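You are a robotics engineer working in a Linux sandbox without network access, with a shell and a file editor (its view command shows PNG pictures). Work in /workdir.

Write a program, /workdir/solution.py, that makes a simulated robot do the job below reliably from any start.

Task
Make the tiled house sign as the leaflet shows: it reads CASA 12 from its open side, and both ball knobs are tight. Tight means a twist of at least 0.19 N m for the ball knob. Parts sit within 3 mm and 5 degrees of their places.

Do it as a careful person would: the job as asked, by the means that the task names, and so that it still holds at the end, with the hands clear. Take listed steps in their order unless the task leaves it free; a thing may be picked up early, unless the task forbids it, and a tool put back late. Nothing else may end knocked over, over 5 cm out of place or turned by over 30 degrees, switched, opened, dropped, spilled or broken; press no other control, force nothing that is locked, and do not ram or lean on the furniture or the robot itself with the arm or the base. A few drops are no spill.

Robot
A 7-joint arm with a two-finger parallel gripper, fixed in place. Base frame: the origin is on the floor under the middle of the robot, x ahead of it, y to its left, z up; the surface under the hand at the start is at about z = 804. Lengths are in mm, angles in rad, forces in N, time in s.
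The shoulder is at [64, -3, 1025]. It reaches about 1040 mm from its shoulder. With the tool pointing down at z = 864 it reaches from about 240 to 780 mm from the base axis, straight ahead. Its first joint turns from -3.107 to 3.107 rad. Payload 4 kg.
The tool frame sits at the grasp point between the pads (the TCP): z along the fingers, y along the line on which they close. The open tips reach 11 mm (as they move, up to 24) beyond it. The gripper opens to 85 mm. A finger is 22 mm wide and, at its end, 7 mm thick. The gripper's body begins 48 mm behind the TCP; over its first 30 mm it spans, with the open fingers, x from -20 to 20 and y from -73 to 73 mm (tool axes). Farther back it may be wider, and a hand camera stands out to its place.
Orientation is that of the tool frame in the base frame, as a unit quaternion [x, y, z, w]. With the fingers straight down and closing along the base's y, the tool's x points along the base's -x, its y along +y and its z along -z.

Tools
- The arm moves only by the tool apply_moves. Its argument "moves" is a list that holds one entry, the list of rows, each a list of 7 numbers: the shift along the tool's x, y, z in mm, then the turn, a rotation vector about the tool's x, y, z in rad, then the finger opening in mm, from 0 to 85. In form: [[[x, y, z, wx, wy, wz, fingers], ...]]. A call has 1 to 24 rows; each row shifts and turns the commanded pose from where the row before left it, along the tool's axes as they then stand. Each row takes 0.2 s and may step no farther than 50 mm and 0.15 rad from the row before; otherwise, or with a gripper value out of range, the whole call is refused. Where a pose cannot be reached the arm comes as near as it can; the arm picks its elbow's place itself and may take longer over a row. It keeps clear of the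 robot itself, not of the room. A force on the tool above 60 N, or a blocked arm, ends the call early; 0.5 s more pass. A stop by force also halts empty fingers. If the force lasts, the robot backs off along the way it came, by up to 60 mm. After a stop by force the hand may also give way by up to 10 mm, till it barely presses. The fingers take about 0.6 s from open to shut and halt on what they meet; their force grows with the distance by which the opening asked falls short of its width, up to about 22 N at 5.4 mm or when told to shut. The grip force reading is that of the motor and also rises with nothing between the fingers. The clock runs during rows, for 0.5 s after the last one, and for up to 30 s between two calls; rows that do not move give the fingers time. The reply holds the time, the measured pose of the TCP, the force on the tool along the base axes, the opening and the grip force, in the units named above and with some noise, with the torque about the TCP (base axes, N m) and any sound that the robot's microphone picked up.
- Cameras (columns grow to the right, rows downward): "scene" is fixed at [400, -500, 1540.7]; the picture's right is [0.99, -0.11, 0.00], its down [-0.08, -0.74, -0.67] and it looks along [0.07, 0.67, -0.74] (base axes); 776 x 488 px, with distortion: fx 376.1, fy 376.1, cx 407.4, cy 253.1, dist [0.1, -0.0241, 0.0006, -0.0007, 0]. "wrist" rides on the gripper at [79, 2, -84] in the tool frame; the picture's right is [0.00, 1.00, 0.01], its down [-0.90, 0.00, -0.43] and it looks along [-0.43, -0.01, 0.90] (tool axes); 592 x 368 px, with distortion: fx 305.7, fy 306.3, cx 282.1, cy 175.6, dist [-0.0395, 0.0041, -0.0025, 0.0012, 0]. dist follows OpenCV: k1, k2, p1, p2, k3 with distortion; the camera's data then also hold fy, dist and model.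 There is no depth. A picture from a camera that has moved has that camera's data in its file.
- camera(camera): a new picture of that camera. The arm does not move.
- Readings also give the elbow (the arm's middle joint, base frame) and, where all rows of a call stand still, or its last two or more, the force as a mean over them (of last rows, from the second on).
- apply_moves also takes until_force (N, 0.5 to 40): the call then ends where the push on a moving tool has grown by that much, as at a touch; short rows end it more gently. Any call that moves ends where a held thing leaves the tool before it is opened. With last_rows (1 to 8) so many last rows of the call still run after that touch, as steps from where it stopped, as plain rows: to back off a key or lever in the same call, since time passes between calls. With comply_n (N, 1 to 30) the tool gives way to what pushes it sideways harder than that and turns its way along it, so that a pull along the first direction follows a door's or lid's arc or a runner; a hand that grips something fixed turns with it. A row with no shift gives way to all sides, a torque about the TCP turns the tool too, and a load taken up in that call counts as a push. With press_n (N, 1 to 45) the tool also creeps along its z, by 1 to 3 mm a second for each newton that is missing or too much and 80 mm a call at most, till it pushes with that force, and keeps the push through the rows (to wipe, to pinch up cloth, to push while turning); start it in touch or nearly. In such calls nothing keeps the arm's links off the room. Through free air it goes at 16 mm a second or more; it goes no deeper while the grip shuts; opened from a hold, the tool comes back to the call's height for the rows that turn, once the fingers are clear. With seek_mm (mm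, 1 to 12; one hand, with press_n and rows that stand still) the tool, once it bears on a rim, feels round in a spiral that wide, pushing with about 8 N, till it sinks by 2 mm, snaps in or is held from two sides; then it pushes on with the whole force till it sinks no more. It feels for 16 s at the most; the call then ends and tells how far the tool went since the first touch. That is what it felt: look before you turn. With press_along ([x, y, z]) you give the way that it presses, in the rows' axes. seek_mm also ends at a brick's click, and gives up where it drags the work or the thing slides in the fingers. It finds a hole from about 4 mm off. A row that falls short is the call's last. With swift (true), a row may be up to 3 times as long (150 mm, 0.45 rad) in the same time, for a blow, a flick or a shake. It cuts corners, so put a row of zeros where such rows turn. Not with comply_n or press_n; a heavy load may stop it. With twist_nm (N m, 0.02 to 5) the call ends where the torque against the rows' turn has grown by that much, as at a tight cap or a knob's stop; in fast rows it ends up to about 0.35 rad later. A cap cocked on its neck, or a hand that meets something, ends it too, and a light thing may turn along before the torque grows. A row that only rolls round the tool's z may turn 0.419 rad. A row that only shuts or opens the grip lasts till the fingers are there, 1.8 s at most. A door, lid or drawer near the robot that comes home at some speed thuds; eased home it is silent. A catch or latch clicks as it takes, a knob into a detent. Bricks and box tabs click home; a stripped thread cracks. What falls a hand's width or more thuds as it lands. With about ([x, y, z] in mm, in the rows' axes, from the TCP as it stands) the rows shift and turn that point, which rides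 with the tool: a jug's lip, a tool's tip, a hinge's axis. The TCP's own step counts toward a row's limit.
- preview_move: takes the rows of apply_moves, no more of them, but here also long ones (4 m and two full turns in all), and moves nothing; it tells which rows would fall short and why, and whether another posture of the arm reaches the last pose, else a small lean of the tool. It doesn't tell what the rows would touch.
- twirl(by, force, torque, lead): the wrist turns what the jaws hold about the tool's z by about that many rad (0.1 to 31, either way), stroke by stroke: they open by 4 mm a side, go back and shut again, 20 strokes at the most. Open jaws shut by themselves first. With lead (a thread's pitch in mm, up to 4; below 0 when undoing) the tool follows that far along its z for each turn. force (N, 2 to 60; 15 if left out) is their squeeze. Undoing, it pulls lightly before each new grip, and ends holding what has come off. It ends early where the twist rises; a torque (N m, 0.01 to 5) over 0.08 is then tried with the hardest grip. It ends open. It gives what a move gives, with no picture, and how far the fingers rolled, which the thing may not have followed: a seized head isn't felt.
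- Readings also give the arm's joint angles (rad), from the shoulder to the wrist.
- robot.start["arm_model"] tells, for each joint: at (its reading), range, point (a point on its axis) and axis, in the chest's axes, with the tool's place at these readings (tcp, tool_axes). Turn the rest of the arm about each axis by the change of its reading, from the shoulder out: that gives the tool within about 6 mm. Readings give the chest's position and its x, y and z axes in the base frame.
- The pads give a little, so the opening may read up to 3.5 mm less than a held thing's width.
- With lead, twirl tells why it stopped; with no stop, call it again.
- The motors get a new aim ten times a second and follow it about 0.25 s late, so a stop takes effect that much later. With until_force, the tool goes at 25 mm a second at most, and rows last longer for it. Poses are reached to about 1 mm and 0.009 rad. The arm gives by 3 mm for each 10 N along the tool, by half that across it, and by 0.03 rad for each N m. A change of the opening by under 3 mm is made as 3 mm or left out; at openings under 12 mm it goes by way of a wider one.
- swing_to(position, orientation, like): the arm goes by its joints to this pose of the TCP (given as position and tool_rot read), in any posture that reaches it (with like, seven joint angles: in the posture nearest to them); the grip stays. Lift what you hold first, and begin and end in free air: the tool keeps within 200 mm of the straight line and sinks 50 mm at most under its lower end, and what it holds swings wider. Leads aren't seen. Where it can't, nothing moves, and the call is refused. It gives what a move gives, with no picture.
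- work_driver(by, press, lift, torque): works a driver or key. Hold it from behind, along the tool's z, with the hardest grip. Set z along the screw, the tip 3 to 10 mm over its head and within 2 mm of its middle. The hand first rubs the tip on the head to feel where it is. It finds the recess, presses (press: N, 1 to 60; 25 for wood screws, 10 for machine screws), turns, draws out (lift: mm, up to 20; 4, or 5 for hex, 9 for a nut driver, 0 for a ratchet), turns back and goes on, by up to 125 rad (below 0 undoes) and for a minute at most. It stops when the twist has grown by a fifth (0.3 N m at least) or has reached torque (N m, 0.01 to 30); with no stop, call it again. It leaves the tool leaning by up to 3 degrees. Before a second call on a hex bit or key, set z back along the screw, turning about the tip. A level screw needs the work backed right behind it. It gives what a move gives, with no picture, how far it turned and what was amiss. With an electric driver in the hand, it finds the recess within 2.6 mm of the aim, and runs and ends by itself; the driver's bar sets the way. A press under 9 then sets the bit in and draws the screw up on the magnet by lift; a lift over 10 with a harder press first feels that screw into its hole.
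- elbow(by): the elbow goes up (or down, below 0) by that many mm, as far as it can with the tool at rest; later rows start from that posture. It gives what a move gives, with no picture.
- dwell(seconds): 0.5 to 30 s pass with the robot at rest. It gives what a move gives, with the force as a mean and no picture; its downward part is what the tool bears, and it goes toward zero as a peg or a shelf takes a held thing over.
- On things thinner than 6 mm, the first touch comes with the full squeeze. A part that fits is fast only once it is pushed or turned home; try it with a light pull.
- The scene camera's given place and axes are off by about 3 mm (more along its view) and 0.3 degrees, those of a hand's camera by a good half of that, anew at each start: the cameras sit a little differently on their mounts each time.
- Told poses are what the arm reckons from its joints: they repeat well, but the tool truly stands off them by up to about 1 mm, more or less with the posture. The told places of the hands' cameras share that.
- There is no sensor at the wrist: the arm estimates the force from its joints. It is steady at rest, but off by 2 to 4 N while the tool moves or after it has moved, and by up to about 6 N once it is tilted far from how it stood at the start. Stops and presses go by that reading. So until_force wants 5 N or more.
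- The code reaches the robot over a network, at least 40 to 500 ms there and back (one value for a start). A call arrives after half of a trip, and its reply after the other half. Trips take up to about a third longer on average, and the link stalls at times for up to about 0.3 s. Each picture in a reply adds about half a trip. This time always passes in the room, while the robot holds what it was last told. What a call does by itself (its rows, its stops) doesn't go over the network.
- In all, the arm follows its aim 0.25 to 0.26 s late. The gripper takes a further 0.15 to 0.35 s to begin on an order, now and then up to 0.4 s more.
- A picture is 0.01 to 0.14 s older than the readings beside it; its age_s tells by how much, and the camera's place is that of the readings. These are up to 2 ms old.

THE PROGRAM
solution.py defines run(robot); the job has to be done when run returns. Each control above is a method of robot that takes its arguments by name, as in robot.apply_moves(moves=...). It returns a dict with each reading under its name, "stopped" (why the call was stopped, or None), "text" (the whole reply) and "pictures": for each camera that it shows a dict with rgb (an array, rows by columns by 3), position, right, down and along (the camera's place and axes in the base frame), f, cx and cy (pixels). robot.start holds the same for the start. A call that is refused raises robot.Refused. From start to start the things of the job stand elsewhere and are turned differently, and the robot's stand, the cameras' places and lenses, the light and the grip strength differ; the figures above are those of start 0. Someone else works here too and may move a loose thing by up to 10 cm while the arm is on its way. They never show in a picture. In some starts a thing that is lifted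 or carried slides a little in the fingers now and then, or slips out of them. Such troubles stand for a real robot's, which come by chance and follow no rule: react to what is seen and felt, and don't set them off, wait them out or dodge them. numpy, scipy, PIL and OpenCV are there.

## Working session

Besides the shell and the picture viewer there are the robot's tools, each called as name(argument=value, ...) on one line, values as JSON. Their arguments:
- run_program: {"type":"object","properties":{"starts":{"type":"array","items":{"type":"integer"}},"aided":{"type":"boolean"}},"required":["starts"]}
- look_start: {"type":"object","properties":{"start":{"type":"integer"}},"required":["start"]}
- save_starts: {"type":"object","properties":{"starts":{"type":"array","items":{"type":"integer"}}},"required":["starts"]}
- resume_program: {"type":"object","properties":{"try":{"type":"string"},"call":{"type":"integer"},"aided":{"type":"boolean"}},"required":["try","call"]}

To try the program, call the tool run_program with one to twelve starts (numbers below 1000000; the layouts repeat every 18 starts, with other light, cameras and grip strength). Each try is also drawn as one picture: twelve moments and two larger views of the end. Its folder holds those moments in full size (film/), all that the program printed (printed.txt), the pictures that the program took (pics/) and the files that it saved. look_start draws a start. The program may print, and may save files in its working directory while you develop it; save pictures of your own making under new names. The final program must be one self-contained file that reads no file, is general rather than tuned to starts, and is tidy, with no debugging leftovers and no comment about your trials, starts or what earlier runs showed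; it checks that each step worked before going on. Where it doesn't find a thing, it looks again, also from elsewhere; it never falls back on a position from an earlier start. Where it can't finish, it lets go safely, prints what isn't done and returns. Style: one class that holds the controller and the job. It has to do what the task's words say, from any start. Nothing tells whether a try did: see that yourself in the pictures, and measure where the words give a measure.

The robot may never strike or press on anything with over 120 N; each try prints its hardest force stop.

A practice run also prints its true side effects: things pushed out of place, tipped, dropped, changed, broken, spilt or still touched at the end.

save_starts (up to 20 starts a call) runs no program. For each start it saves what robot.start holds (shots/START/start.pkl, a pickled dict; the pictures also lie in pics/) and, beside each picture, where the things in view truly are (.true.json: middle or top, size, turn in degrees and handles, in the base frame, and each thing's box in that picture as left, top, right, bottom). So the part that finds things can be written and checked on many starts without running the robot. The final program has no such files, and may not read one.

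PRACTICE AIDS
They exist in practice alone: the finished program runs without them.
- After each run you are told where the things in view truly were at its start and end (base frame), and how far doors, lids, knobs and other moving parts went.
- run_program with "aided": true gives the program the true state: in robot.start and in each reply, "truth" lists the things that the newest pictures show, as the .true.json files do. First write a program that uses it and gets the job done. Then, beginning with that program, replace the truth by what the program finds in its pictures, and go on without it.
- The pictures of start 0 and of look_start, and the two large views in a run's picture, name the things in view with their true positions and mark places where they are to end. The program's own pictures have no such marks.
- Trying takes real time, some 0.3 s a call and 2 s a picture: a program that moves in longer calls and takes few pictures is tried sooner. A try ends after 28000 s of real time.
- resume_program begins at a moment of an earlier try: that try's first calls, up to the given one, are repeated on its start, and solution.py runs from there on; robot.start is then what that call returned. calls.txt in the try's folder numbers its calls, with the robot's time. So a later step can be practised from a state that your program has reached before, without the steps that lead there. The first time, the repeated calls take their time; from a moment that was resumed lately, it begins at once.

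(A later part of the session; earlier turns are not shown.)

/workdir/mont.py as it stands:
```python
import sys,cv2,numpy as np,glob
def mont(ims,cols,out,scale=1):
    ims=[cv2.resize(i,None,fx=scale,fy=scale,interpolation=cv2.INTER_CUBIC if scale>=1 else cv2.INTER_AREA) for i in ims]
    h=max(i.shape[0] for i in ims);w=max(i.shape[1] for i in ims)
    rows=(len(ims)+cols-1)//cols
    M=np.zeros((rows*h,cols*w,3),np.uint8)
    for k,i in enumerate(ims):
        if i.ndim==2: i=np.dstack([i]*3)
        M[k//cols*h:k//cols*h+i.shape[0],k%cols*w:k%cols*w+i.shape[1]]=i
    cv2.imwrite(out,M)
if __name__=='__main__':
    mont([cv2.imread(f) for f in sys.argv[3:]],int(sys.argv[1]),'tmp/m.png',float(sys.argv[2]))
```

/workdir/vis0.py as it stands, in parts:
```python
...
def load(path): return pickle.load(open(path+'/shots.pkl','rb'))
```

```bash
cd /workdir && cat src/4_builder.py
```

```text
# ----------------------------------------------------------------------------- the job

TOUCH = 6.0          # N that count as a touch
TIGHT = 0.27         # N m to which the knobs are turned
BENCH_GUESS = 802.0


class SignBuilder:
    """Finds the parts and builds the sign in the leaflet's order.  Setbacks raise RuntimeError."""

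    def __init__(self, robot):
        self.robot = robot
        self.rng = np.random.default_rng(0)
        self.arm = measure_arm(robot.start)
        self.note(robot.start)
        self.camera = inverse(self.tool) @ camera_pose(robot.start["pictures"]["wrist"])
        self.mount = np.eye(4)
        self.opening = 85.0
        self.bench = BENCH_GUESS
        self.frame = self.site = self.held = None
        self.parts, self.scenery, self.views = [], [], []

    # Moving

    def note(self, reply):
        self.reply = reply
        self.tool = pose(reply["position"], Rotation.from_quat(reply["tool_rot"]).as_matrix())
        self.joints = np.array(reply["joint angles"])

    def follow(self, path, **limits):
        """Runs through poses that begin with the present one; tells whether it got to the end."""
        steps = inverse(path[:-1]) @ path[1:]
        rows = np.c_[steps[:, :3, 3], rotvec(steps[:, :3, :3]), np.full(len(steps), self.opening)]
        for k in range(0, len(rows), 24):
            self.note(self.robot.apply_moves(moves=[rows[k:k + 24].tolist()], **limits))
            self.check_grip()
            if self.reply["stopped"] or "out of reach" in self.reply["text"]:
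                return False
        return True

    def move(self, target, step=45.0, turn=0.145, **limits):
        return self.follow(path_between(self.tool, target, step, turn), **limits)

    def swing(self, target):
        self.note(self.robot.swing_to(
            position=target[:3, 3].tolist(), like=posture(self.arm, target).tolist(),
            orientation=Rotation.from_matrix(target[:3, :3]).as_quat().tolist()))
        self.check_grip()

    def within_reach(self, tool):
        """A pose with its fingers leaning outward just as far as the arm needs."""
        hinge = unit(np.cross(tool[:3, 3] - self.arm.shoulder, EZ))
        leaning = pose(tool[:3, 3], rot(np.outer(np.arange(0, 0.7, 0.02), hinge)) @ tool[:3, :3])
        return leaning[(posture(self.arm, leaning)[:, 3] > 0.25).argmax()]

    def overhead(self, tool, extra=0.0):
        """A pose raised until the hand and its load pass over everything on the bench."""
        points = hand_shape(self.held.width if self.held else 0).corners.reshape(-1, 3)
        if self.held:
            points = np.vstack([points, apply(self.held.grip, self.held.shape.corners.reshape(-1, 3))])
        tops = [apply(part.at, part.shape.corners)[..., 2].max() for part in self.others(self.held)]
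        ceiling = max(tops, default=self.bench + 150) + 14 + extra
        return self.within_reach(raised(tool, ceiling - (points @ tool[2, :3]).min()))

    def travel(self, target):
        """Goes up, across and down to a pose, turning the way that the last joint allows."""
        drift = abs(self.joints[2]) if abs(self.joints[2]) > 0.55 else 0.0
        start, end = self.overhead(self.tool, min(25 * drift ** 2, 50)), self.overhead(target)
        if start[2, 3] > self.tool[2, 3] + 3:
            self.move(start, 35.0)
        if drift:
            self.swing(start)
        paths = [path_between(self.tool, end, 45.0, 0.145, laps) for laps in (0, -1, 1)]
        rolls = [np.unwrap([self.joints[6], *posture(self.arm, path)[:, 6]]) for path in paths]
        if not self.follow(paths[np.argmin([np.abs(roll).max() for roll in rolls])]):
            if self.reply["stopped"]:
                raise RuntimeError("the way was blocked")
            self.move(self.overhead(self.tool, 50))
            self.swing(self.overhead(target, 50))
            self.move(end)
        if not np.allclose(end, target) and not self.move(target, 30.0):
            raise RuntimeError("a pose was not reached")

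    def settle(self, target, tip):
        """Closes in on a pose by steps out and back, since the arm leaves very small steps out."""
        marks = tip + np.outer([-1, 1], self.held.grip[:3, 0]) * self.held.shape.half[0]
        for _ in range(4):
            error = apply(target, marks) - apply(self.tool, marks)
            turn = rotvec(target[:3, :3] @ self.tool[:3, :3].T)
            if np.abs(error[:, :2]).max() < 0.2 + self.held.shape.half[0] / 700 \
                    and np.abs(error[:, 2]).max() < 1.5 and norm(turn) < 0.006:
                return
            swerve = rot([0.024, 0.024, 0.024])
            out = pose(target[:3, 3] + [3.5, 3.5, 4 + self.held.shape.half[0] / 30], swerve @ target[:3, :3])
            self.follow(np.array([*path_between(self.tool, out, 20.0, 0.1), out, target, target]))

    def set_fingers(self, opening):
        self.opening = float(np.clip(opening, 0, 85))
        self.follow(np.array([self.tool] * 3))

    def check_grip(self):
        if self.held:
            self.held.at = self.tool @ self.held.grip
            if self.reply["finger_gap"] < self.held.width - 4:
                self.held = None
                raise RuntimeError("the part slipped out of the fingers")

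    def effort(self, tools, origin):
        """A cost of going from some joint angles to tool poses; infinite where they are out of reach."""
        spare = slack(self.arm, tools)
        way = np.abs(posture(self.arm, tools) - origin)[..., 4:].sum(-1)
        return np.where(spare > 0, 0.15 * way + 4 * np.maximum(0.3 - spare, 0), np.inf)

    # Looking

    def others(self, part):
        return [other for other in self.parts if other is not part]

    def picture(self):
        self.note(self.robot.dwell(seconds=0.5))
        self.check_grip()
        picture = self.robot.camera(camera="wrist")["pictures"]["wrist"]
        return make_view(picture, self.tool, self.reply["finger_gap"], self.mount)

    def look(self, target, eyes, penalties=0.0):
        """Takes a picture of a point from the best of some camera places, or as near to it as it can."""
        eyes = np.atleast_2d(eyes)
        inward = np.arange(0, 240, 20.0 if len(eyes) == 1 else 120.0)
        penalties = (np.zeros(len(eyes)) + penalties + inward[:, None] / 25).ravel()
        eyes = (eyes + inward[:, None, None] * unit((self.arm.shoulder - eyes) * [1, 1, 0])).reshape(-1, 3)
        axes = pointing(*combos(np.arange(0, 360, 15), np.arange(-40, 21, 10), (-20, 0, 20)))
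        tools = pose(eyes[:, None] - axes @ self.camera[:3, 3], axes)
        seen = np.einsum("...ji,...j->...i", axes @ self.camera[:3, :3], (target - eyes)[:, None])
        off = norm(seen[..., :2] / np.maximum(seen[..., 2:], 1) * [0.5, 1] + [0, 0.15])
        costs = (penalties[:, None] + 12 * off ** 2 + tilt_of(tools) + self.effort(tools, self.joints)
                 + np.maximum(self.bench + 160 - tools[..., 2, 3], 0) / 10)
        hand = hand_shape(85)
        for k in np.argsort(costs, axis=None)[:300]:
            tool = self.overhead(tools.reshape(-1, 4, 4)[k])
            if clearance(hand, tool, self.scenery) > 20:
                if not self.held:
                    self.opening = 85.0
                self.travel(tool)
                return self.picture()
        raise RuntimeError("there is no place to look from")

    def look_at(self, part, earlier=()):
        """Takes a close picture of a part from where little hides it, and not from where it was seen before."""
        target = apply(part.at, part.shape.middle)
        angle, away = combos(np.radians(np.arange(0, 360, 30)), (60, 120))
        height = self.bench + (340 if part.shape.half[0] > 100 else 255)
        eyes = np.c_[target[:2] + away[:, None] * np.c_[np.cos(angle), np.sin(angle)], 0 * away + height]
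        points = apply(part.at, part.shape.edges[::5, :3])
        penalties = np.array([4 * hidden(Record(at=pose(eye)), points, self.others(part)).mean()
                              for eye in eyes])
        if part.shape is TILE:
            penalties += 6 * unit(eyes - target) @ part.at[:3, 1]
        for view in earlier:
            penalties += np.maximum(150 - norm(eyes - view.at[:3, 3]), 0) / 40
        return self.look(target, eyes, penalties)

    def seek(self, body, views, centre, reach, tips=None, count=8):
        """The parts of one shape that are not yet known and rest within reach of a point."""
        area = np.array([centre[:2] - np.asarray(reach), centre[:2] + np.asarray(reach)])
        tips = tips or body.tips
        if body is FRAME:
            levels, lean = ([0], 0) if self.frame else (np.arange(-15, 16, 3), 0.02)
        elif body is RAIL:
            levels, lean = np.arange(0, 21, 2), 1
        else:
            levels, lean = [0, RACK_HEIGHT, RACK_HEIGHT], 0.5 * any(tips)
        number = int(max(3000, body.density * np.prod(area[1] - area[0])))
        guesses = resting_poses(body, area, self.bench + np.array(levels), tips, number, self.rng)
        return detect(body, guesses, views, self.parts, self.rng, lean, count)

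    def find_frame(self):
        """Sweeps over the bench from high up until the frame is seen."""
        axes = pointing(180, -25)
        for ahead in (520, 600, 440):
            for y in sorted(range(-330, 471, 200), reverse=bool(self.tool[1, 3] > 70)):
                self.travel(self.within_reach(pose([ahead, y, 1210] - axes @ self.camera[:3, 3], axes)))
                self.views.append(self.picture())
            for frame in self.seek(FRAME, self.views, np.array([560, 50]), (300, 450)):
                if frame.at[0, 1] < 0:
                    frame.at = spun(frame.at, 2)[1]
                return frame
        raise RuntimeError("the frame was not found")

    def look_over_site(self, swerve):
        """Pictures both racks from behind and from in front, and the frame's near side."""
        first = 1 if apply(inverse(self.site), self.tool[:3, 3])[0] > 0 else -1
        behind = [((440, 130, 270), (380, -80, 45)), ((290, 140, 270), (330, -80, 45))]
        before = [((440, -300, 270), (380, -90, 45)), ((290, -300, 270), (330, -90, 45)),
                  ((130, -130, 260), (130, 0, 20))]
        tour = [(first, *stop) for stop in behind + before]
        for side, eye, target in tour + [(-side, *stop) for side, *stop in tour[::-1]]:
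            eye = np.add(eye, swerve * EX)
            self.views.append(self.look(*apply(self.site, np.multiply([target, eye], [side, 1, 1]))))

    def wanted(self, kind):
        return sum(step[0] == kind for step in STEPS) - sum(part.kind == kind for part in self.parts)

    def take_stock(self, views):
        """Adds the parts that the views show to those that are known."""
        middle = apply(self.site, (0, -110, 0))
        for kinds, reach, tips, count in ((["pillar"], (280, 640), [0], 8), (["knob"], (280, 640), None, 8),
                                          (["rail"], (230, 200), None, 5), (DESIGNS, (280, 640), None, 30)):
            if any(map(self.wanted, kinds)):
                for part in self.seek(SHAPES[kinds[0]], views, middle, reach, tips, count):
                    if self.wanted(part.kind):
                        self.parts.append(part)

    def calibrate(self):
        leeways = [[3, 3, 3, 0.001, 0.001, 0.02] if part is self.frame else
                   [2, 2, 0.5, 0.002, 0.002, 0.05] if part.kind not in ("knob", "rail") else
                   [2, 2, 2, 0.05, 0.05, 0.02] for part in self.parts]
        self.mount = self.mount @ calibrate(self.parts, leeways, self.views)
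        self.frame.at = pose(self.frame.at[:3, 3], rot(EZ * yaw_of(self.frame.at[:3, 0])))
        self.bench = self.frame.at[2, 3]

    def survey(self):
        self.views = [make_view(self.robot.start["pictures"]["wrist"], self.tool, 85.0, self.mount)]
        self.frame = self.find_frame()
        self.parts, self.site, self.bench = [self.frame], self.frame.at, self.frame.at[2, 3]
        self.scenery = [Record(shape=LEAFLET, at=self.site @ pose((0, 70, 0), rot(-EX * np.pi / 6)))]
        self.look_over_site(0)
        if ribbing(self.frame.at, self.views) < 0.04:
            self.frame.at = spun(self.frame.at, 2)[1]
        self.calibrate()
        self.take_stock(self.views)
        self.calibrate()

    def still_there(self, part, views):
        """Refits a part in new views; tells whether it is where it was thought to be."""
        trial = Record(shape=part.shape, at=part.at)
        standing = part.kind not in ("knob", "rail") and tilt_of(part.at) < 0.03 and len(views) == 1
        support = refit(trial, views, self.others(part), 0 if standing else 0.5, (6, 4, 3))
        if part.shape is not TILE:
            alike = contrast(part.shape, trial.at[None], views, 1.2, 1)[0] > 0.6 * part.shape.least
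        else:
            scores = likeness(trial.at[None], views)[0]
            alike = scores.max() < TILE.least or DESIGNS[scores.argmax()] == part.kind
            support += max(scores.max() - TILE.least, 0)
        shift = norm(apply(trial.at, part.shape.middle) - apply(part.at, part.shape.middle))
        if alike and support > 0.42 and shift < 5:
            part.at = trial.at
            return True
        return False

    def find(self, part):
        """Brings a part's pose up to date, looking farther and farther round if it has gone."""
        views = [self.look_at(part)]
        if part.kind in ("knob", "rail") or tilt_of(part.at) > 0.03:
            views.append(self.look_at(part, views))
        part.views = views
        if self.still_there(part, views):
            return
        centre = np.append(apply(part.at, part.shape.middle)[:2], self.bench + 30)
        self.parts = self.others(part)
        for angles in ((0, 180), (60, 120, 240, 300)):
            for angle in np.radians(angles):
                views.append(self.look(centre, centre + [170 * np.cos(angle), 170 * np.sin(angle), 270]))
            for match in self.seek(part.shape, views, centre, 150):
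                if match.kind == part.kind:
                    part.at = match.at
                    self.parts.append(part)
                    return
        raise RuntimeError("it is no longer where it was")

    def choose(self, kind, home):
        """The part that is to go to a place; the whole bench is searched again if none is known."""
        for swerve in (70, -60, 140, None):
            spare = [part for part in self.parts if part.kind == kind and part.home in (None, home)]
            if spare:
                return min(spare, key=lambda part: (part.home is None,
                                                    norm(part.at[:3, 3] - apply(self.frame.at, home))))
            if swerve is not None:
                self.views = self.views[-10:]
                self.look_over_site(swerve)
                self.take_stock(self.views[-10:])
        raise RuntimeError("it is nowhere to be seen")

    # Handling

    def plan_grasp(self, part, goals, fitting):
        """The best way to take a part so that the hand can also bring it to one of some poses."""
        floor = np.clip(lowest(part.shape, part.at), self.bench, self.bench + RACK_HEIGHT + 1)
        options = []
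        for hold in part.shape.holds:
            if fitting and not hold[3]:
                continue
            tools = grasps(part, hold, floor)
            onward = self.placing_costs(part, inverse(tools)[:, None] @ part.at, hold[2], goals, fitting)
            costs = (self.effort(tools, self.joints) + self.effort(shifted(tools, 35 * EZ), self.joints)
                     + 3 * tilt_of(tools) ** 2 + onward.min(1, initial=np.inf))
            for missed in part.misses:
                costs += 6 * np.maximum(1 - norm(rotvec(tools[:, :3, :3] @ missed.T)) / 0.6, 0)
            options += [Record(cost=cost, tool=tool, hold=hold) for cost, tool in zip(costs, tools)]
        near = [other for other in self.others(part)
                if distance(other.shape, apply(inverse(other.at), part.at[:3, 3])) < 300] + self.scenery
        best = Record(cost=np.inf)
        for option in sorted(options, key=lambda option: option.cost)[:150]:
            before = option.tool @ pose(-32 * EZ)
            way = np.array([option.tool, option.tool @ pose(-16 * EZ), before, shifted(before, 30 * EZ)])
            for play in (16, 8):
                cost = option.cost + (16 - play) / 16
                if cost < best.cost:
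                    room = clearance(hand_shape(option.hold[2] + play), way, near)
                    cost += 0.4 * max(6 - room, 0) + 20 * max(1.5 - room, 0)
                    if cost < best.cost:
                        best = Record(cost=cost, tool=option.tool, hold=option.hold, play=play)
        if best.cost > 60:
            raise RuntimeError("the hand cannot get at it")
        return best

    def placing_costs(self, part, grips, width, goals, fitting):
        tools = goals @ inverse(grips)
        rise = part.shape.mouth - part.home[2] + 15 if fitting else 20
        costs = self.effort(tools, 0) + self.effort(shifted(tools, rise * EZ), 0) + tilt_of(tools) ** 2
        bottom = tools[..., 2, 3] + (tools[..., 2, :3] @ hand_shape(width + 6).corners.reshape(-1, 3).T).min(-1)
        allowed = bottom > self.bench + 1
        if fitting and part.shape is KNOB:
            costs += 100 * tilt_of(tools)
        return np.where(allowed, costs, np.inf)

    def pick(self, part, goals, fitting):
        plan = self.plan_grasp(part, goals, fitting)
        point, closing, width, _ = plan.hold
        before = plan.tool @ pose(-32 * EZ)
        self.opening = width + plan.play
        self.travel(before)
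        if not self.move(plan.tool, 5.0, until_force=TOUCH):
            self.move(self.tool @ pose(-2 * EZ))
        if norm(self.tool[:3, 3] - plan.tool[:3, 3]) < 4:
            self.set_fingers(0)
            if -3.6 < self.reply["finger_gap"] - width < 1.5:
                grip = inverse(self.tool) @ part.at
                line = grip[:3, :3] @ closing
                axes = rot(np.cross(line, EY * np.sign(line[1]))) @ grip[:3, :3]
                part.pinch = apply(grip, point) * [1, 0, 1]
                part.grip, part.width = pose(part.pinch - axes @ point, axes), width
                self.held = part
                self.move(shifted(self.tool, 24 * EZ), 8.0)
                return
            self.set_fingers(width + plan.play)
        part.misses.append(plan.tool[:3, :3])
        self.move(before, 15.0)
        raise RuntimeError("the fingers did not get hold of it")

    def release(self, play=12):
        """Opens the fingers a little and draws them back along their length."""
        part, self.held = self.held, None
        self.set_fingers(part.width + play)
        self.move(self.within_reach(self.tool @ pose(-30 * EZ)), 10.0)

    def best_goal(self, goals, fitting):
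        costs = self.placing_costs(self.held, self.held.grip, self.held.width, goals, fitting)
        return (costs + self.effort(goals @ inverse(self.held.grip), self.joints)).argmin()

    def measure_grip(self, view):
        """Sees how the held part sits between the pads, where it can only slide and pivot."""
        part = self.held
        support = fit(part, [view], [], [1.5, 0.1, 1.5, 0.004, 0.03, 0.003],
                      self.tool @ pose(part.pinch), (12, 6, 3))
        part.grip = inverse(self.tool) @ part.at
        return support

    def free_spots(self, part):
        """Bare places on the bench in front of the frame, the best first."""
        along, ahead = combos(np.arange(-220, 221, 20), np.arange(-240, -69, 10))
        spots = apply(self.site, np.c_[along, ahead, 0 * along]) * [1, 1, 0] + self.bench * EZ
        patch = combos(np.arange(-24, 25, 4), np.arange(-24, 25, 4), [0]).T
        costs = 8 * np.maximum(roughness(spots[:, None] + patch, self.views).max(1), 0.12)
        for other in self.others(part):
            costs += np.maximum(110 - distance(other.shape, apply(inverse(other.at), spots)), 0) / 60
        return spots[np.argsort(costs + norm(spots - part.at[:3, 3]) / 1500)]

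    def stand_up(self, part):
        """Sets a lying part upright on the bench, from where it can be taken from above."""
        spots = self.free_spots(part)[:12]
        goals = np.vstack([spun(pose(spot), 24) for spot in spots])
        self.pick(part, goals[:24], False)
        self.move(self.overhead(self.tool), 35.0)
        self.measure_grip(self.picture())
        tools = goals @ inverse(part.grip)
        costs = (self.placing_costs(part, part.grip, part.width, goals, False)
                 + self.effort(tools, self.joints) + np.arange(len(goals)) // 24 * 0.05)
        hand = hand_shape(part.width + 12)
        for k in np.argsort(costs)[:60]:
            way = np.array([tools[k], tools[k] @ pose(-30 * EZ), shifted(tools[k], 60 * EZ)])
            if clearance(hand, way, self.others(part) + self.scenery) > 12:
                break
        self.travel(shifted(tools[k], 25 * EZ))
        if self.move(shifted(tools[k], 3 * EZ), 5.0, until_force=TOUCH):
            self.move(shifted(tools[k], -1.5 * EZ), 1.5, until_force=TOUCH)
        self.release()
        part.at = pose(part.at[:3, 3] * [1, 1, 0] + self.bench * EZ, goals[k, :3, :3])

    def homes(self, part):
        return spun(self.frame.at @ pose(part.home), part.shape.turns)

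    def insert(self, part):
        """Lines the held part up with its place, by one picture of both, and lowers it in."""
        choice = self.best_goal(self.homes(part), True)
        goal, entry = self.homes(part)[choice], part.shape.mouth - part.home[2]
        if part.shape is RAIL:
            self.travel(shifted(goal, (entry + 16) * EZ - 70 * self.site[:3, 1]) @ inverse(part.grip))
            self.measure_grip(self.picture())
        self.travel(shifted(goal, (entry + 16) * EZ) @ inverse(part.grip))
        view = self.picture()
        self.measure_grip(view)
        frame = Record(shape=FRAME, at=self.frame.at)
        fit(frame, [view], self.others(self.frame), [0.6, 1.5, 0.1, 0.0005, 0.0005, 0.002], goal, (6, 3))
        goal = frame.at @ inverse(self.frame.at) @ goal
        self.settle(shifted(goal, (entry + 4) * EZ) @ inverse(part.grip), part.grip[:3, 3])
        if part.shape is KNOB:
            return self.screw_on(part)
        if self.move(shifted(self.tool, -9 * EZ), 1.5, until_force=TOUCH):
            self.move(shifted(self.tool, (goal[2, 3] + 0.4 - part.at[2, 3]) * EZ), 5.0, until_force=TOUCH + 2)
        if part.at[2, 3] > goal[2, 3] + 4:
            self.move(shifted(self.tool, (goal[2, 3] + entry + 16 - part.at[2, 3]) * EZ), 10.0)
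            raise RuntimeError("it did not go in")
        self.release()
        part.at = goal

    def screw_on(self, part):
        self.move(shifted(self.tool, -10 * EZ), 1.3, until_force=TOUCH - 1)
        self.held = None
        for _ in range(8):
            self.note(self.robot.twirl(by=31.0, force=15.0, torque=TIGHT, lead=1.0))
            if self.reply["stopped"]:
                break
        self.opening = part.width + 12
        self.move(self.within_reach(shifted(self.tool, 30 * EZ)), 10.0)
        part.at = self.homes(part)[0]

    def is_home(self, part):
        homes = self.homes(part)
        off = norm(apply(part.at, part.shape.middle) - apply(homes[0], part.shape.middle))
        turn = norm(rotvec(homes[:, :3, :3] @ part.at[:3, :3].T)).min()
        return off < 3 and (turn if part.shape.turns < 3 else tilt_of(part.at)) < 0.12

    def install(self, kind, home):
        """Works at one step until the part is seen in its place."""
        for _ in range(10):
            try:
                part = self.held or self.choose(kind, home)
                part.home = home
                if not self.held:
                    self.find(part)
                    if self.is_home(part):
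                        return True
                    if tilt_of(part.at) > 0.6:
                        self.stand_up(part)
                        continue
                    self.pick(part, self.homes(part), True)
                self.insert(part)
            except (RuntimeError, self.robot.Refused) as setback:
                print(f"{kind}: {setback}")
        return False

    def build(self):
        self.survey()
        for kind, home in STEPS:
            if not self.install(kind, home):
                print("not done", kind)
                return
        self.move(self.overhead(self.tool, 40))


def run(robot):
    SignBuilder(robot).build()
```

```bash
cd /workdir && cat harness.py dev.py par.sh tmp/v.py tmp/t5.py; ls runs; ls runs/012_start0 | head -20
```

```text
# ---- practice harness
import pickle as _pk, time as _tm, traceback as _tb, copy as _cp
np.set_printoptions(suppress=True,precision=2,linewidth=200)
_L=open('log.txt','w'); _S=[]; _B=[None]; _N=[0]; _CK={}
def _log(*a): print(*a,file=_L); _L.flush()
class _R:
    def __init__(s,r): s.r=r; s.start=r.start; s.Refused=r.Refused
    def __getattr__(s,n):
        def f(**k):
            _N[0]+=1
            try: o=getattr(s.r,n)(**k)
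            except s.r.Refused as e: _log('  #%d REFUSED'%_N[0],n,e); raise
            b=_B[0]
            if n=='camera':
                _S.append(dict(pictures=o['pictures'],pose={k:v for k,v in b.reply.items() if k not in('pictures','truth')},truth=o.get('truth'),mount=b.mount,held=b.held and b.held.kind,parts=[(p.kind,p.at,p is b.held) for p in b.parts],pinch=b.held and b.held.pinch)); _log('  #%d PIC %d'%(_N[0],len(_S)-1))
            elif n!='dwell':
                extra=[l for l in o['text'].split('\n') if not l.startswith(('time_s','position','tool_rot','wrist_f','moment','finger_gap','grip_f','joint','elbow','chest'))]
                _log('  #%d %.1f'%(_N[0],o['time_s']),n[:5],len(k['moves'][0]) if 'moves' in k else '',{a:v for a,v in k.items() if a not in('moves','like','position','orientation')} or '',o['position'],'F',o['wrist_force'],'Mz',o['moment'][2],'gap',o['finger_gap'],'q3,7',o['joint angles'][2],o['joint angles'][6],*extra)
            return o
        return f
def _wrap(n):
    g=getattr(SignBuilder,n)
    def f(s,*a,**k):
        if n in('install','screw_on'):
            _CK[_N[0]]=_pk.dumps(dict(mount=s.mount,bench=s.bench,site=s.site,arm=s.arm,camera=s.camera,opening=s.opening,parts=[dict({k:v for k,v in vars(p).items() if k not in('shape','views')},held=p is s.held) for p in s.parts]))
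        t=_tm.process_time(); _log('>',n,*[getattr(x,'kind',x if isinstance(x,(str,tuple)) else '') for x in a],'call',_N[0])
        try: r=g(s,*a,**k)
        except Exception as e: _log('!',n,repr(e)); raise
        p=a[0] if a and hasattr(a[0],'kind') else None
        if n in('still_there','find','is_home','plan_grasp','seek') or _tm.process_time()-t>3:
            _log('<',n,'%.1fs'%(_tm.process_time()-t),r if isinstance(r,(bool,float,np.bool_)) else [(x.kind,round(x.surety,2),x.at[:3,3].round().tolist()) for x in r] if n=='seek' else (round(r.cost,1),r.play,'tilt',round(np.degrees(tilt_of(r.tool)))) if n=='plan_grasp' else '',*((p.at[:3,3],'tilt %.1f'%np.degrees(tilt_of(p.at)),'in frame',apply(inverse(s.frame.at),p.at[:3,3])) if p and n=='find' else ()))
        return r
    setattr(SignBuilder,n,f)
for _n in 'survey seek still_there find plan_grasp pick stand_up insert screw_on install find_frame_again release inspect'.split():
    if hasattr(SignBuilder,_n): _wrap(_n)
_fit=fit
def fit(part,views,others,leeway,about=None,*a,**k):
    b=part.at; A=b if about is None else about; r=_fit(part,views,others,leeway,about,*a,**k); D=inverse(A)@part.at@inverse(b)@A
    if len(views)<3: _log('    fit',[k for k in SHAPES if SHAPES[k] is part.shape][0].replace('lemon','tile'),'%.2f'%r,D[:3,3],(rotvec(D[:3,:3])*1000).round(1))
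    return r
def _restore(robot,ck):
    d=_pk.loads(ck); b=SignBuilder.__new__(SignBuilder); b.robot=robot; b.rng=np.random.default_rng(0); b.note(robot.start); b.held=None; b.views=[]
    P=d.pop('parts'); vars(b).update(d); b.parts=[]
    for p in P:
        h=p.pop('held'); b.parts.append(Record(shape=SHAPES[p['kind']],**p))
        if h: b.held=b.parts[-1]
        if p['kind']=='frame': b.frame=b.parts[-1]
    b.scenery=[Record(shape=LEAFLET,at=b.site@pose((0,70,0),rot(-EX*np.pi/6)))]; _B[0]=b
    return b
def _main(robot):
    _B[0]=SignBuilder(robot); _B[0].build()
def run(robot):
    try: _main(_R(robot))
    except Exception: print(_tb.format_exc()[-900:]); _log(_tb.format_exc())
    finally:
        _pk.dump(_S,open('shots.pkl','wb')); _pk.dump(_CK,open('ck.pkl','wb')); _log('cpu',_tm.process_time()); _L.close()
import glob,pickle,sys,time,os
os.chdir('/workdir')
sys.path.insert(0,'/workdir')
for f in sorted(glob.glob('src/[0-8]_*.py')): exec(compile(open(f).read(),f,'exec'),globals())
from mont import mont
np.set_printoptions(suppress=True,precision=2,linewidth=170)
KIND={'sign frame':'frame','top rail':'rail','pillar':'pillar','ball knob':'knob','letter s tile':'S','letter a tile':'A','letter c tile':'C','number one tile':'1','number two tile':'2','lemon tile':'lemon','flower tile':'flower'}
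STARTS=[0,1,2,3,4,5,6,9,12,13,14,17]
def shape_of(k): return dict(frame=FRAME,rail=RAIL,pillar=PILLAR,knob=KNOB).get(k,TILE)
def oview(o,mount=np.eye(4)):
    r=o.get('pose',o); return make_view(o['pictures']['wrist'],pose(r['position'],Rotation.from_quat(r['tool_rot']).as_matrix()),r['finger_gap'],mount)
def true_part(t):
    k=KIND[t['name']]; S=shape_of(k); c=np.array(t['centre'],float); R=rot(EZ*np.radians(t['yaw']+(180 if k=='knob' and t.get('tilt',0)>30 else 0)))
    if k=='knob':
        R=rot(EZ*np.radians(t['yaw']))@rot(EX*np.radians(t.get('tilt',0))); return Record(kind=k,shape=S,at=pose(c-R@[0,0,19],R),t=t)
    return Record(kind=k,shape=S,at=pose([c[0],c[1],t['foot_top_z'][0]],R),t=t)
def true_parts(T):
    out=[]
    for t in T:
        if t['name'] in KIND and not any(o.t['name']==t['name'] and norm(np.subtract(o.t['centre'],t['centre']))<5 for o in out): out.append(true_part(t))
    return out
def draw(view,parts,s=2,crop=None,mask=True,gamma=1):
    im=cv2.resize(np.uint8(255*(view.rgb[...,::-1]/255)**gamma),None,fx=s,fy=s,interpolation=cv2.INTER_CUBIC)
    if mask: cv2.drawContours(im,[c*s+s//2 for c in cv2.findContours(np.uint8(view.free),cv2.RETR_LIST,cv2.CHAIN_APPROX_SIMPLE)[0]],-1,(255,128,0),1)
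    for p in parts:
        f=find_edges(p,view,[q for q in parts if q is not p],3)
        for uv,sd in zip(project(view,f.points),f.side): cv2.circle(im,tuple(np.int32(((uv+.5)*s-.5)*16)),14,(0,255,0) if sd else (0,255,255),-1,cv2.LINE_AA,4)
    if crop is not None:
        c,w,h=crop; u,v=project(view,c)*s; im=cv2.getRectSubPix(im,(w,h),(float(u),float(v)))
    return im
def dataset(s,cal=True):
    d=pickle.load(open('runs/011_start%d/shots.pkl'%s,'rb')); M,P=pickle.load(open('tmp/fit%d.pkl'%s,'rb'))
    return d,{k:oview(d[k],M if cal else np.eye(4)) for k in d if k!='things'},[Record(kind=k,at=a,shape=shape_of(k)) for k,a in P]
#!/bin/bash
# par.sh script arg : runs on the dataset's starts in two halves
export OMP_NUM_THREADS=1 OPENBLAS_NUM_THREADS=1; (python3 "$@" 0 1 2 3 4 5 > tmp/c1.txt 2>&1 & python3 "$@" 6 9 12 13 14 17 > tmp/c2.txt 2>&1; wait); cat tmp/c1.txt tmp/c2.txt
exec(open('/workdir/dev.py').read())
S=pickle.load(open(glob.glob('runs/'+sys.argv[1])[0]+'/shots.pkl','rb')); sc=int(sys.argv[3]); ims=[]
for k in eval('np.r_['+sys.argv[2]+']'):
    o=S[k]; v=oview(o,o['mount']); P=[Record(kind=a,at=b,shape=shape_of(a)) for a,b,h in o['parts']]
    im=draw(v,[] if 'raw' in sys.argv else P,sc,gamma=.7,mask=False)
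    if 'mid' in sys.argv: im=im[:,200*sc:370*sc].copy()
    cv2.putText(im,str(k),(5,15),0,.5,(0,255,0),1); ims.append(im)
mont(ims,int(sys.argv[4]),'tmp/m.png')
exec(open('/workdir/dev.py').read())
what=sys.argv[1].split(',')
for s in map(int,sys.argv[2:]):
    d,VV,P=dataset(s,False); F=[p for p in P if p.kind=='frame'][0].at; z=F[2,3]; P+=[p for p in true_parts(d['things']) if p.kind=='rail']
    rng=np.random.default_rng(0); area=([230,-600],[850,700]); known=[]
    for grp,levels,tips,n,lean in (('frame',np.arange(-12,13,3),[0],30000,.02),('pillar',[0,8,8],[0],25000,0),('knob',[0,8],[80,90,0],40000,.5),('rail',np.arange(0,21,2),[0,0,100,-100],40000,1),('tile',[8],[0],1200000,0)):
        if grp not in what: continue
        V=[v for k,v in VV.items() if k.startswith(('start','over') if grp=='frame' else ('start','over','rack','frame'))]
        S=shape_of(grp); t=time.time()
        if grp=='rail': G=resting_poses(S,(F[:2,3]-[320,200],F[:2,3]+[0,200]),z+np.array(levels),tips,n,rng)
        else: G=resting_poses(S,area,z+np.array(levels),tips,n,rng)
        Q=detect(S,G,V,known,rng,lean,30 if grp=='tile' else 8)
        T=[p for p in P if p.shape is S]; out=[]; known+=Q[:len(T)]
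        if grp=='frame':
            f=Q[0]; A=[v for k,v in VV.items() if not k.startswith('hover')]; fl=f.at@pose(axes=rot(EZ*np.pi)); r=[ribbing(f.at,A),ribbing(fl,A)]
            if r[1]>r[0]: f.at=fl
            out.append('rib %.3f %.3f'%tuple(sorted(r))); M=calibrate([f],[[3,3,3,.001,.001,.02]],A); D=inverse(pickle.load(open('tmp/fit%d.pkl'%s,'rb'))[0])@M; out.append(str(apply(D,[0,0,200])-[0,0,200])); z=f.at[2,3]
        for f in Q:
            q=f.at; m=apply(q,S.middle)
            e=[norm((m-(apply(p.at,S.middle) if grp!='rail' else p.t['centre']))) for p in T]; p=T[np.argmin(e)]
            ang=np.degrees(np.arccos(np.clip(q[2,2] if grp in('knob','rail') else q[:3,0]@p.at[:3,0],-1,1))) if grp!='pillar' else 0
            nm=''
            if grp=='tile':
                l=likeness(q[None],V)[0]; nm=DESIGNS[l.argmax()][0]+('' if DESIGNS[l.argmax()]==p.kind or min(e)>15 else '!!'); f.score=l.max()
            out.append('%s%.0f/%.0f'%(nm and nm+':',100*f.score,100*f.support)+('X' if min(e)>15 else '' if grp=='tile' and min(e)<3 else '(%.0f,%.0f)'%(min(e),ang)))
        print(s,grp,'%.0fs'%(time.time()-t),*out[:len(T)+2])
    pickle.dump([([k for k in SHAPES if SHAPES[k] is p.shape][0],p.at) for p in known],open('tmp/det%d.pkl'%s,'wb'))
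002_start1
003_start0
004_start0
007_start0
008_start1
008_start2
008_start3
009_start0
010_start0
011_start0
011_start1
011_start12
011_start13
011_start14
011_start17
011_start2
011_start3
011_start4
011_start5
011_start6
011_start9
012_start0
013_start0
014_start3
calls.txt
ck.pkl
film
film.png
log.txt
pics
printed.txt
shots.pkl
solution.py
```

View /workdir/start0/pics/000_scene.png

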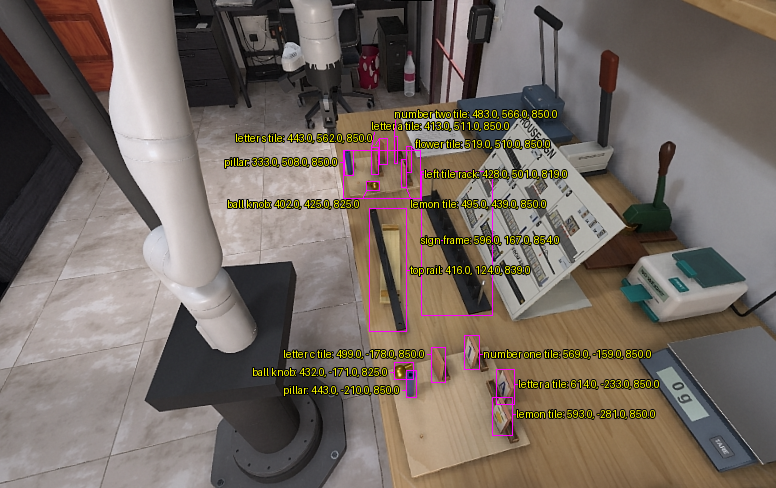

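```bash
cd /workdir && grep -v '^  #' runs/012_start0/log.txt | cut -c1-260 | head -120
```

```text
> survey call 0
> seek    (300, 450) call 17
< seek 3.6s [('frame', np.float64(1.04), [597.0, 166.0, 803.0])]
> seek    (280, 640)   call 51
< seek 4.2s [('pillar', np.float64(0.85), [442.0, -210.0, 813.0]), ('pillar', np.float64(0.83), [332.0, 508.0, 814.0])]
> seek    (280, 640)   call 51
< seek 5.7s [('knob', np.float64(1.2), [387.0, 436.0, 825.0]), ('knob', np.float64(1.18), [450.0, -166.0, 825.0])]
> seek    (230, 200)   call 51
< seek 9.6s [('rail', np.float64(1.04), [416.0, 123.0, 818.0])]
> seek    (280, 640)   call 51
< seek 11.8s [('lemon', np.float64(1.28), [593.0, -282.0, 812.0]), ('A', np.float64(1.25), [614.0, -233.0, 812.0]), ('1', np.float64(1.24), [569.0, -160.0, 812.0]), ('flower', np.float64(1.2), [519.0, 509.0, 813.0]), ('A', np.float64(1.2), [413.0, 510.0, 812.0
< survey 38.4s 
> install lemon (-156.0, 0, 6.0) call 51
> find lemon call 51
> still_there lemon  call 54
    fit tile 0.75 [ 0.49  0.08 -0.14] [-0.   0.1  7.6]
< still_there 0.0s True
< find 0.1s  [495.34 438.24 812.35] tilt 0.0 in frame [-282.06  -66.18    7.66]
> pick lemon   call 54
> plan_grasp lemon   call 54
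< plan_grasp 0.0s (np.float64(1.4), 16, 'tilt', 5)
> insert lemon call 59
    fit tile 0.84 [-0.25  0.06  0.3 ] [-1.3  6.   1. ]
    fit frame 0.87 [ 0.4  -0.11 -0.02] [ 0.1 -0.  -1. ]
> release call 70
> find lemon call 72
> still_there lemon  call 77
    fit tile 0.73 [ 0.4   0.57 -0.09] [-0.  -0.  -4.2]
< still_there 0.0s True
< find 0.1s  [577.04 321.56 810.57] tilt 0.0 in frame [-156.12    0.35    5.88]
> install C (-117.0, 0, 6.0) call 77
> find C call 77
> still_there C  call 80
    fit tile 0.74 [-3.43  0.11  0.11] [0.  0.  3.4]
< still_there 0.0s True
< find 0.1s  [ 495.13 -178.75  806.07] tilt 0.1 in frame [ 330.09 -143.25    1.39]
> pick C   call 80
> plan_grasp C   call 80
< plan_grasp 0.0s (np.float64(1.2), 16, 'tilt', 0)
> insert C call 85
    fit tile 0.77 [-0.15  0.1  -0.64] [-3.8 -4.3  1.5]
    fit frame 0.88 [0.12 0.16 0.01] [ 0.1 -0.   0.4]
> release call 96
> find C call 98
> still_there C  call 103
    fit tile 0.81 [ 0.16  0.23 -0.05] [-0.  -0.   0.6]
< still_there 0.0s True
< find 0.1s  [581.9  282.84 810.65] tilt 0.0 in frame [-117.09    0.35    5.96]
> install A (-78.0, 0, 6.0) call 103
> find A call 103
> still_there A  call 106
    fit tile 0.74 [-0.22 -0.01 -0.21] [ 0.1  0.2 -7.7]
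< still_there 0.0s True
< find 0.1s  [413.08 510.1  811.86] tilt 0.0 in frame [-363.61 -138.85    7.17]
> pick A   call 106
> plan_grasp A   call 106
< plan_grasp 0.0s (np.float64(1.3), 16, 'tilt', 5)
> insert A call 111
    fit tile 0.87 [-0.12  0.09 -0.01] [-3.   8.2  1.6]
    fit frame 0.76 [ 0.08 -0.06 -0.01] [ 0.1  0.  -0.9]
> release call 122
> find A call 124
> still_there A  call 129
    fit tile 0.79 [ 0.38  0.48 -0.05] [-0.  -0.  -5.8]
< still_there 0.0s True
< find 0.1s  [586.75 244.4  810.63] tilt 0.0 in frame [-78.35   0.37   5.94]
> install S (-39.0, 0, 6.0) call 129
> seek    (280, 640)   call 162
< seek 6.8s [('flower', np.float64(0.78), [530.0, 505.0, 804.0]), ('lemon', np.float64(0.7), [604.0, -284.0, 804.0]), ('1', np.float64(0.7), [578.0, -151.0, 804.0]), ('A', np.float64(0.68), [622.0, -229.0, 804.0])]
> seek    (280, 640)   call 196
< seek 7.9s [('A', np.float64(0.74), [624.0, -232.0, 803.0]), ('1', np.float64(0.73), [580.0, -163.0, 804.0]), ('lemon', np.float64(0.64), [604.0, -284.0, 804.0])]
> seek    (280, 640)   call 229
< seek 8.8s [('S', np.float64(0.73), [440.0, 561.0, 805.0]), ('A', np.float64(0.73), [624.0, -231.0, 804.0]), ('lemon', np.float64(0.68), [602.0, -281.0, 803.0]), ('flower', np.float64(0.66), [531.0, 506.0, 804.0]), ('2', np.float64(0.59), [493.0, 560.0, 804.0
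> find S call 229
> still_there S  call 232
    fit tile 0.53 [ 1.03 -0.29  0.13] [ -0.1   0.1 -84.8]
< still_there 0.0s True
< find 0.1s  [441.15 560.68 805.42] tilt 0.0 in frame [-410.3  -104.7     0.73]
> pick S   call 232
> plan_grasp S   call 232
< plan_grasp 0.0s (np.float64(1.4), 16, 'tilt', 0)
> insert S call 237
    fit tile 0.78 [ 0.04  0.02 -0.38] [ 0.8 13.6  0.3]
    fit frame 0.81 [ 0.39  0.01 -0.01] [ 0.1  0.1 -0.6]
! insert RuntimeError('it did not go in')
> insert S call 250
    fit tile 0.83 [0.96 0.04 0.85] [-0.2 31.5  0.7]
    fit frame 0.85 [ 0.27 -0.07 -0.01] [ 0.1  0.  -0.7]
! insert RuntimeError('it did not go in')
> insert S call 261
    fit tile 0.24 [-0.4  -0.03 -0.22] [ 1.3  6.6 -0.6]
    fit frame 0.81 [ 0.19  0.37 -0.  ] [ 0.   0.  -0.4]
! insert RuntimeError('it did not go in')
> insert S call 272
    fit tile 0.42 [-0.88 -0.05 -1.44] [ 2.   2.6 -0.8]
    fit frame 0.71 [ 0.16 -1.33 -0.01] [ 0.1 -0.  -0.1]
! insert RuntimeError('it did not go in')
> insert S call 284
    fit tile 0.47 [1.17 0.03 0.57] [-1.2 -7.   0.5]
    fit frame 0.74 [-0.15 -1.09 -0.  ] [ 0.   0.  -0.2]
! insert RuntimeError('it did not go in')
> insert S call 296
    fit tile 0.41 [0.62 0.06 0.58] [ -2.  -18.    1.1]
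    fit frame 0.83 [-0.04 -1.25 -0.01] [0. 0. 0.]
! insert RuntimeError('it did not go in')
> insert S call 307
    fit tile 0.43 [ 0.4   0.08 -0.39] [-2.6 -8.   1.4]
    fit frame 0.72 [ 0.02 -1.2  -0.01] [ 0.  -0.   0.1]
! insert RuntimeError('it did not go in')
> insert S call 318
    fit tile 0.45 [2.01 0.08 0.99] [-1.6  9.7  1.4]
    fit frame 0.84 [-0.08 -1.29 -0.  ] [0.  0.  0.3]
! insert RuntimeError('it did not go in')
> insert S call 328
    fit tile 0.52 [ 0.49  0.05 -0.01] [-1.9 -2.3  0.9]
    fit frame 0.84 [ 0.   -1.2  -0.01] [0. 0. 0.]
! insert RuntimeError('it did not go in')
> insert S call 339
    fit tile 0.60 [ 0.12 -0.   -0.33] [-0.4 -5.7 -0. ]
    fit frame 0.84 [ 0.12 -1.22 -0.01] [ 0.  -0.  -0.1]
```

```bash
cd /workdir && python3 - <<'E'
import pickle,numpy as np
L=pickle.load(open('tmp/layouts.pkl','rb'))
print(type(L))
l=L[0]
print(type(l), l if isinstance(l,dict) and len(l)<3 else (l[:2] if isinstance(l,list) else list(l.items())[:2]))
E
```

```text
<class 'dict'>
<class 'list'> [{'name': 'sign frame', 'centre': [596.0, 167.0, 850.0], 'size': [424.0, 56.0, 100.0], 'yaw': -83.0, 'tilt': 0, 'foot_top_z': [800.0, 900.0], 'box': [22, 254, 317, 345]}, {'name': 'letter s tile', 'centre': [443.0, 562.0, 846.0], 'size': [35.0, 7.0, 75.0], 'yaw': 113.0, 'tilt': 0, 'foot_top_z': [808.0, 883.0], 'box': [455, 196, 512, 243]}]
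```

```bash
cd /workdir && cat > tmp/plan.py <<'E'
import pickle,numpy as np,cv2
L=pickle.load(open('tmp/layouts.pkl','rb'))
ims=[]
for s in range(18):
    im=np.full((270,600,3),255,np.uint8); k=0.45
    P=lambda x,y:(int((300-(y-60)*k)*16),int((270-(x-230)*k)*16))
    for t in L[s]:
        c=t['centre']; a=np.radians(t['yaw']); ex=np.array([np.cos(a),np.sin(a)]); ey=np.array([-ex[1],ex[0]]); w,d=t['size'][0]/2,t['size'][1]/2
        n=t['name']; col=(0,0,255) if n.endswith('tile') else (255,0,0) if n=='pillar' else (0,160,220) if 'knob' in n else (0,0,0) if n in('sign frame','top rail') else (170,170,170)
        pts=np.array([P(*(c[:2]+i*w*ex+j*d*ey)) for i,j in((1,1),(1,-1),(-1,-1),(-1,1))])
        cv2.polylines(im,[pts],True,col,1,cv2.LINE_AA,4)
        if n.endswith('tile'): cv2.line(im,P(*c[:2]),P(*(c[:2]-ey*18)),(0,160,0),1,cv2.LINE_AA,4)
    cv2.putText(im,str(s),(5,15),0,.5,(0,0,0),1); cv2.rectangle(im,(0,0),(599,269),(200,200,200)); ims.append(im)
cv2.imwrite('tmp/m.png',np.vstack([np.hstack(ims[i:i+3]) for i in range(0,18,3)]))
E
python3 tmp/plan.py
```

```text
(no output)
```

View /workdir/tmp/m.png

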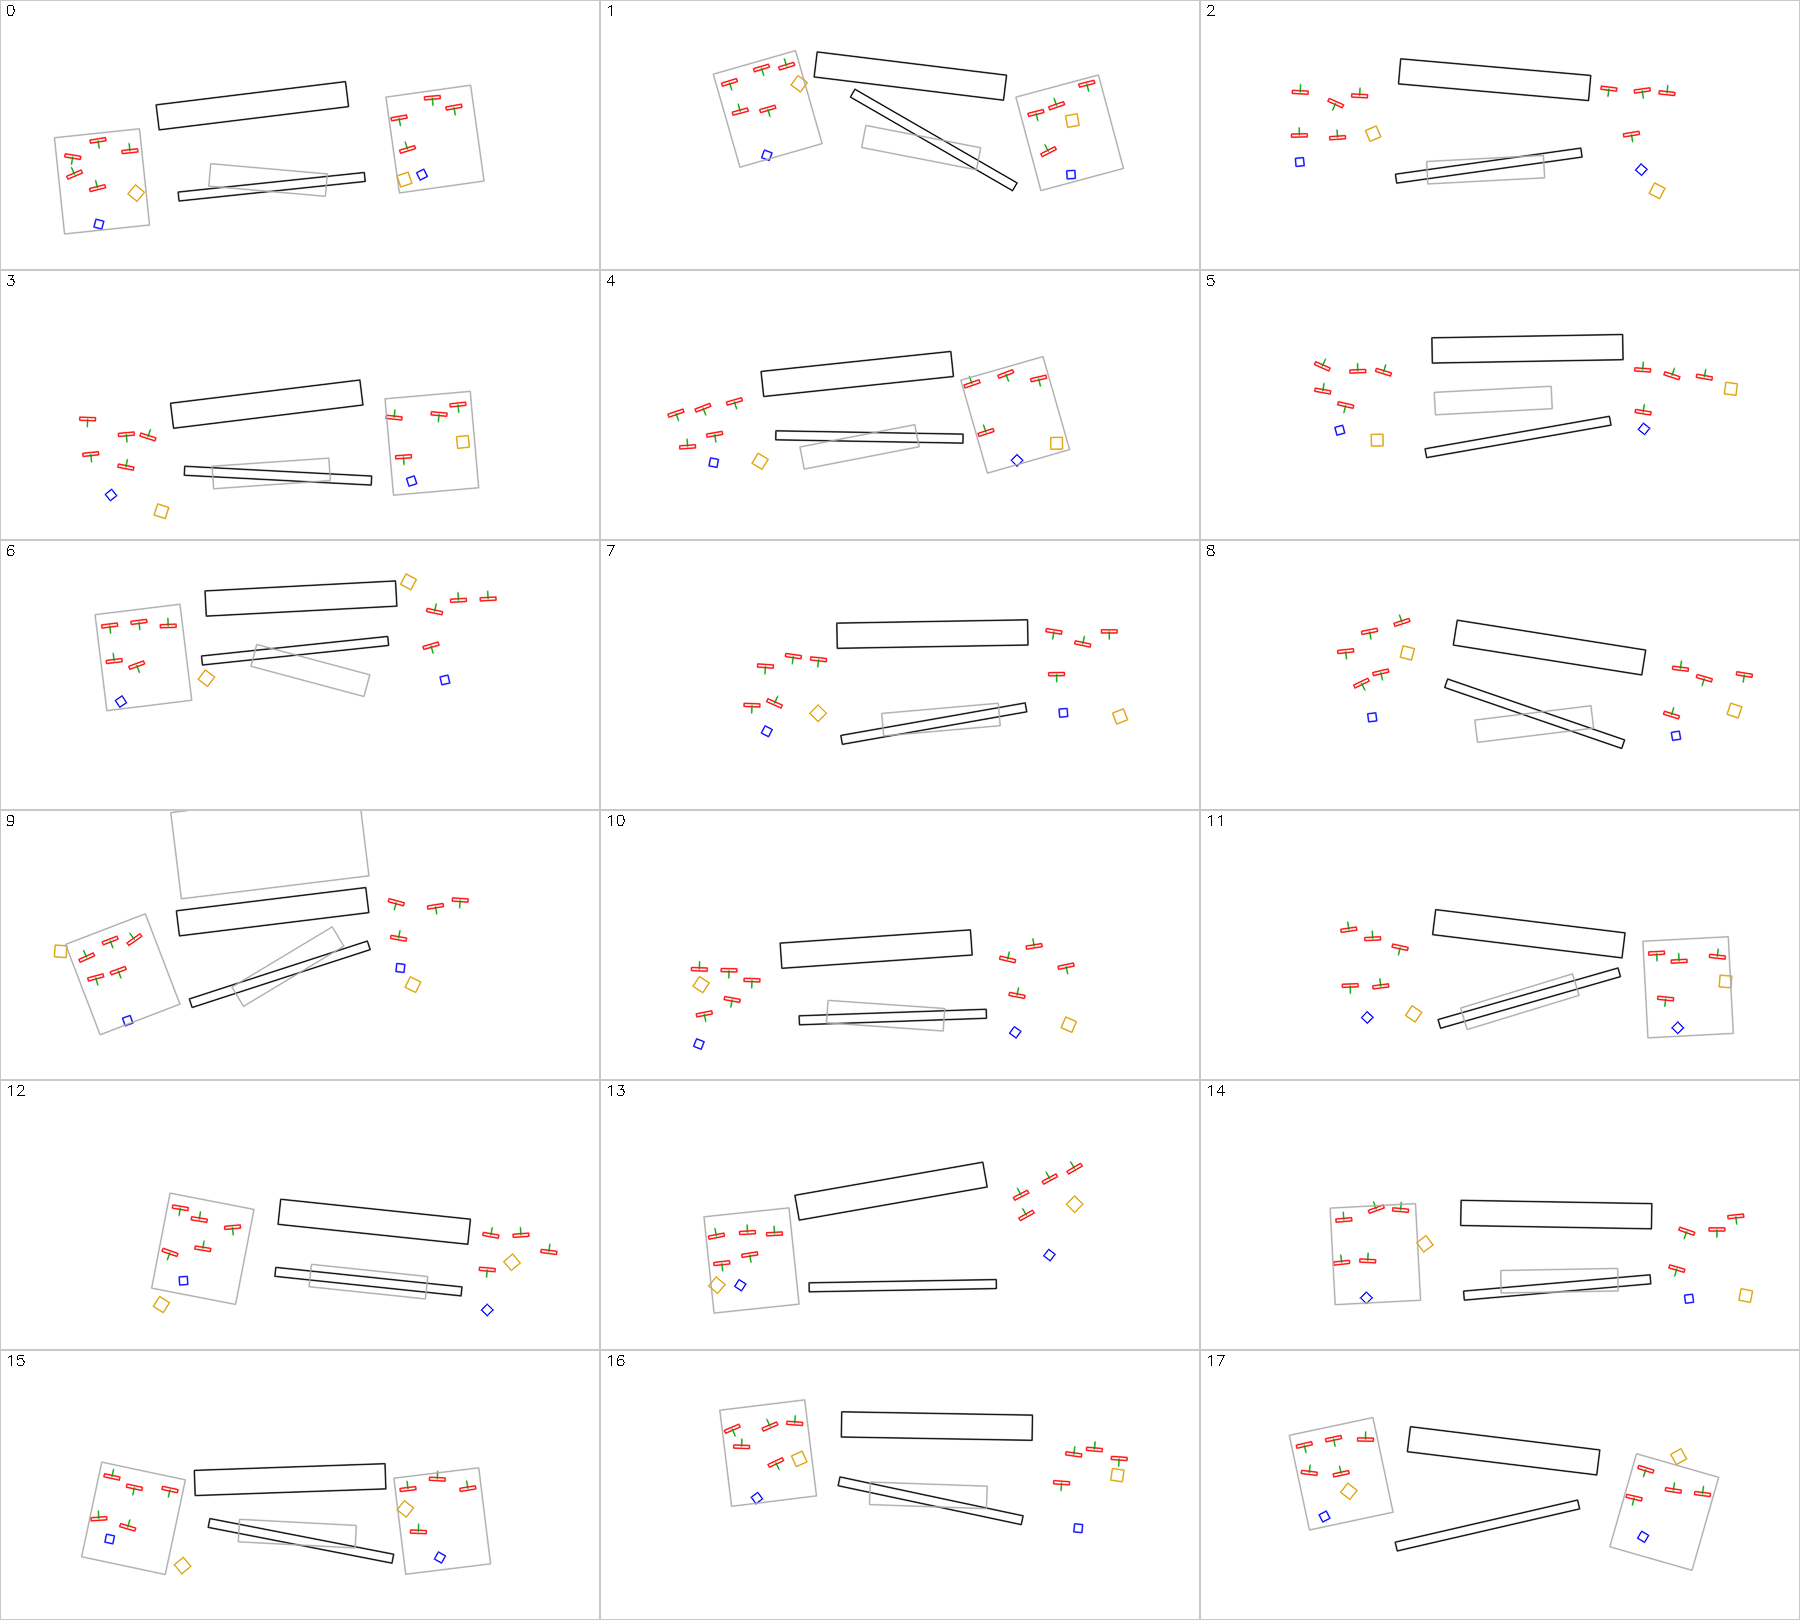

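```bash
cd /workdir && python3 - <<'E'
import pickle
S=pickle.load(open('runs/012_start0/shots.pkl','rb'))
print([(i,o['held']) for i,o in enumerate(S) if o['held']])
E
python3 tmp/v.py 012_start0 17,20,23,56,57,58 2 6 mid
```

```text
[(16, 'lemon'), (19, 'C'), (22, 'A'), (55, 'S'), (56, 'S'), (57, 'S'), (58, 'S'), (59, 'S'), (60, 'S'), (61, 'S'), (62, 'S'), (63, 'S'), (64, 'S')]
```

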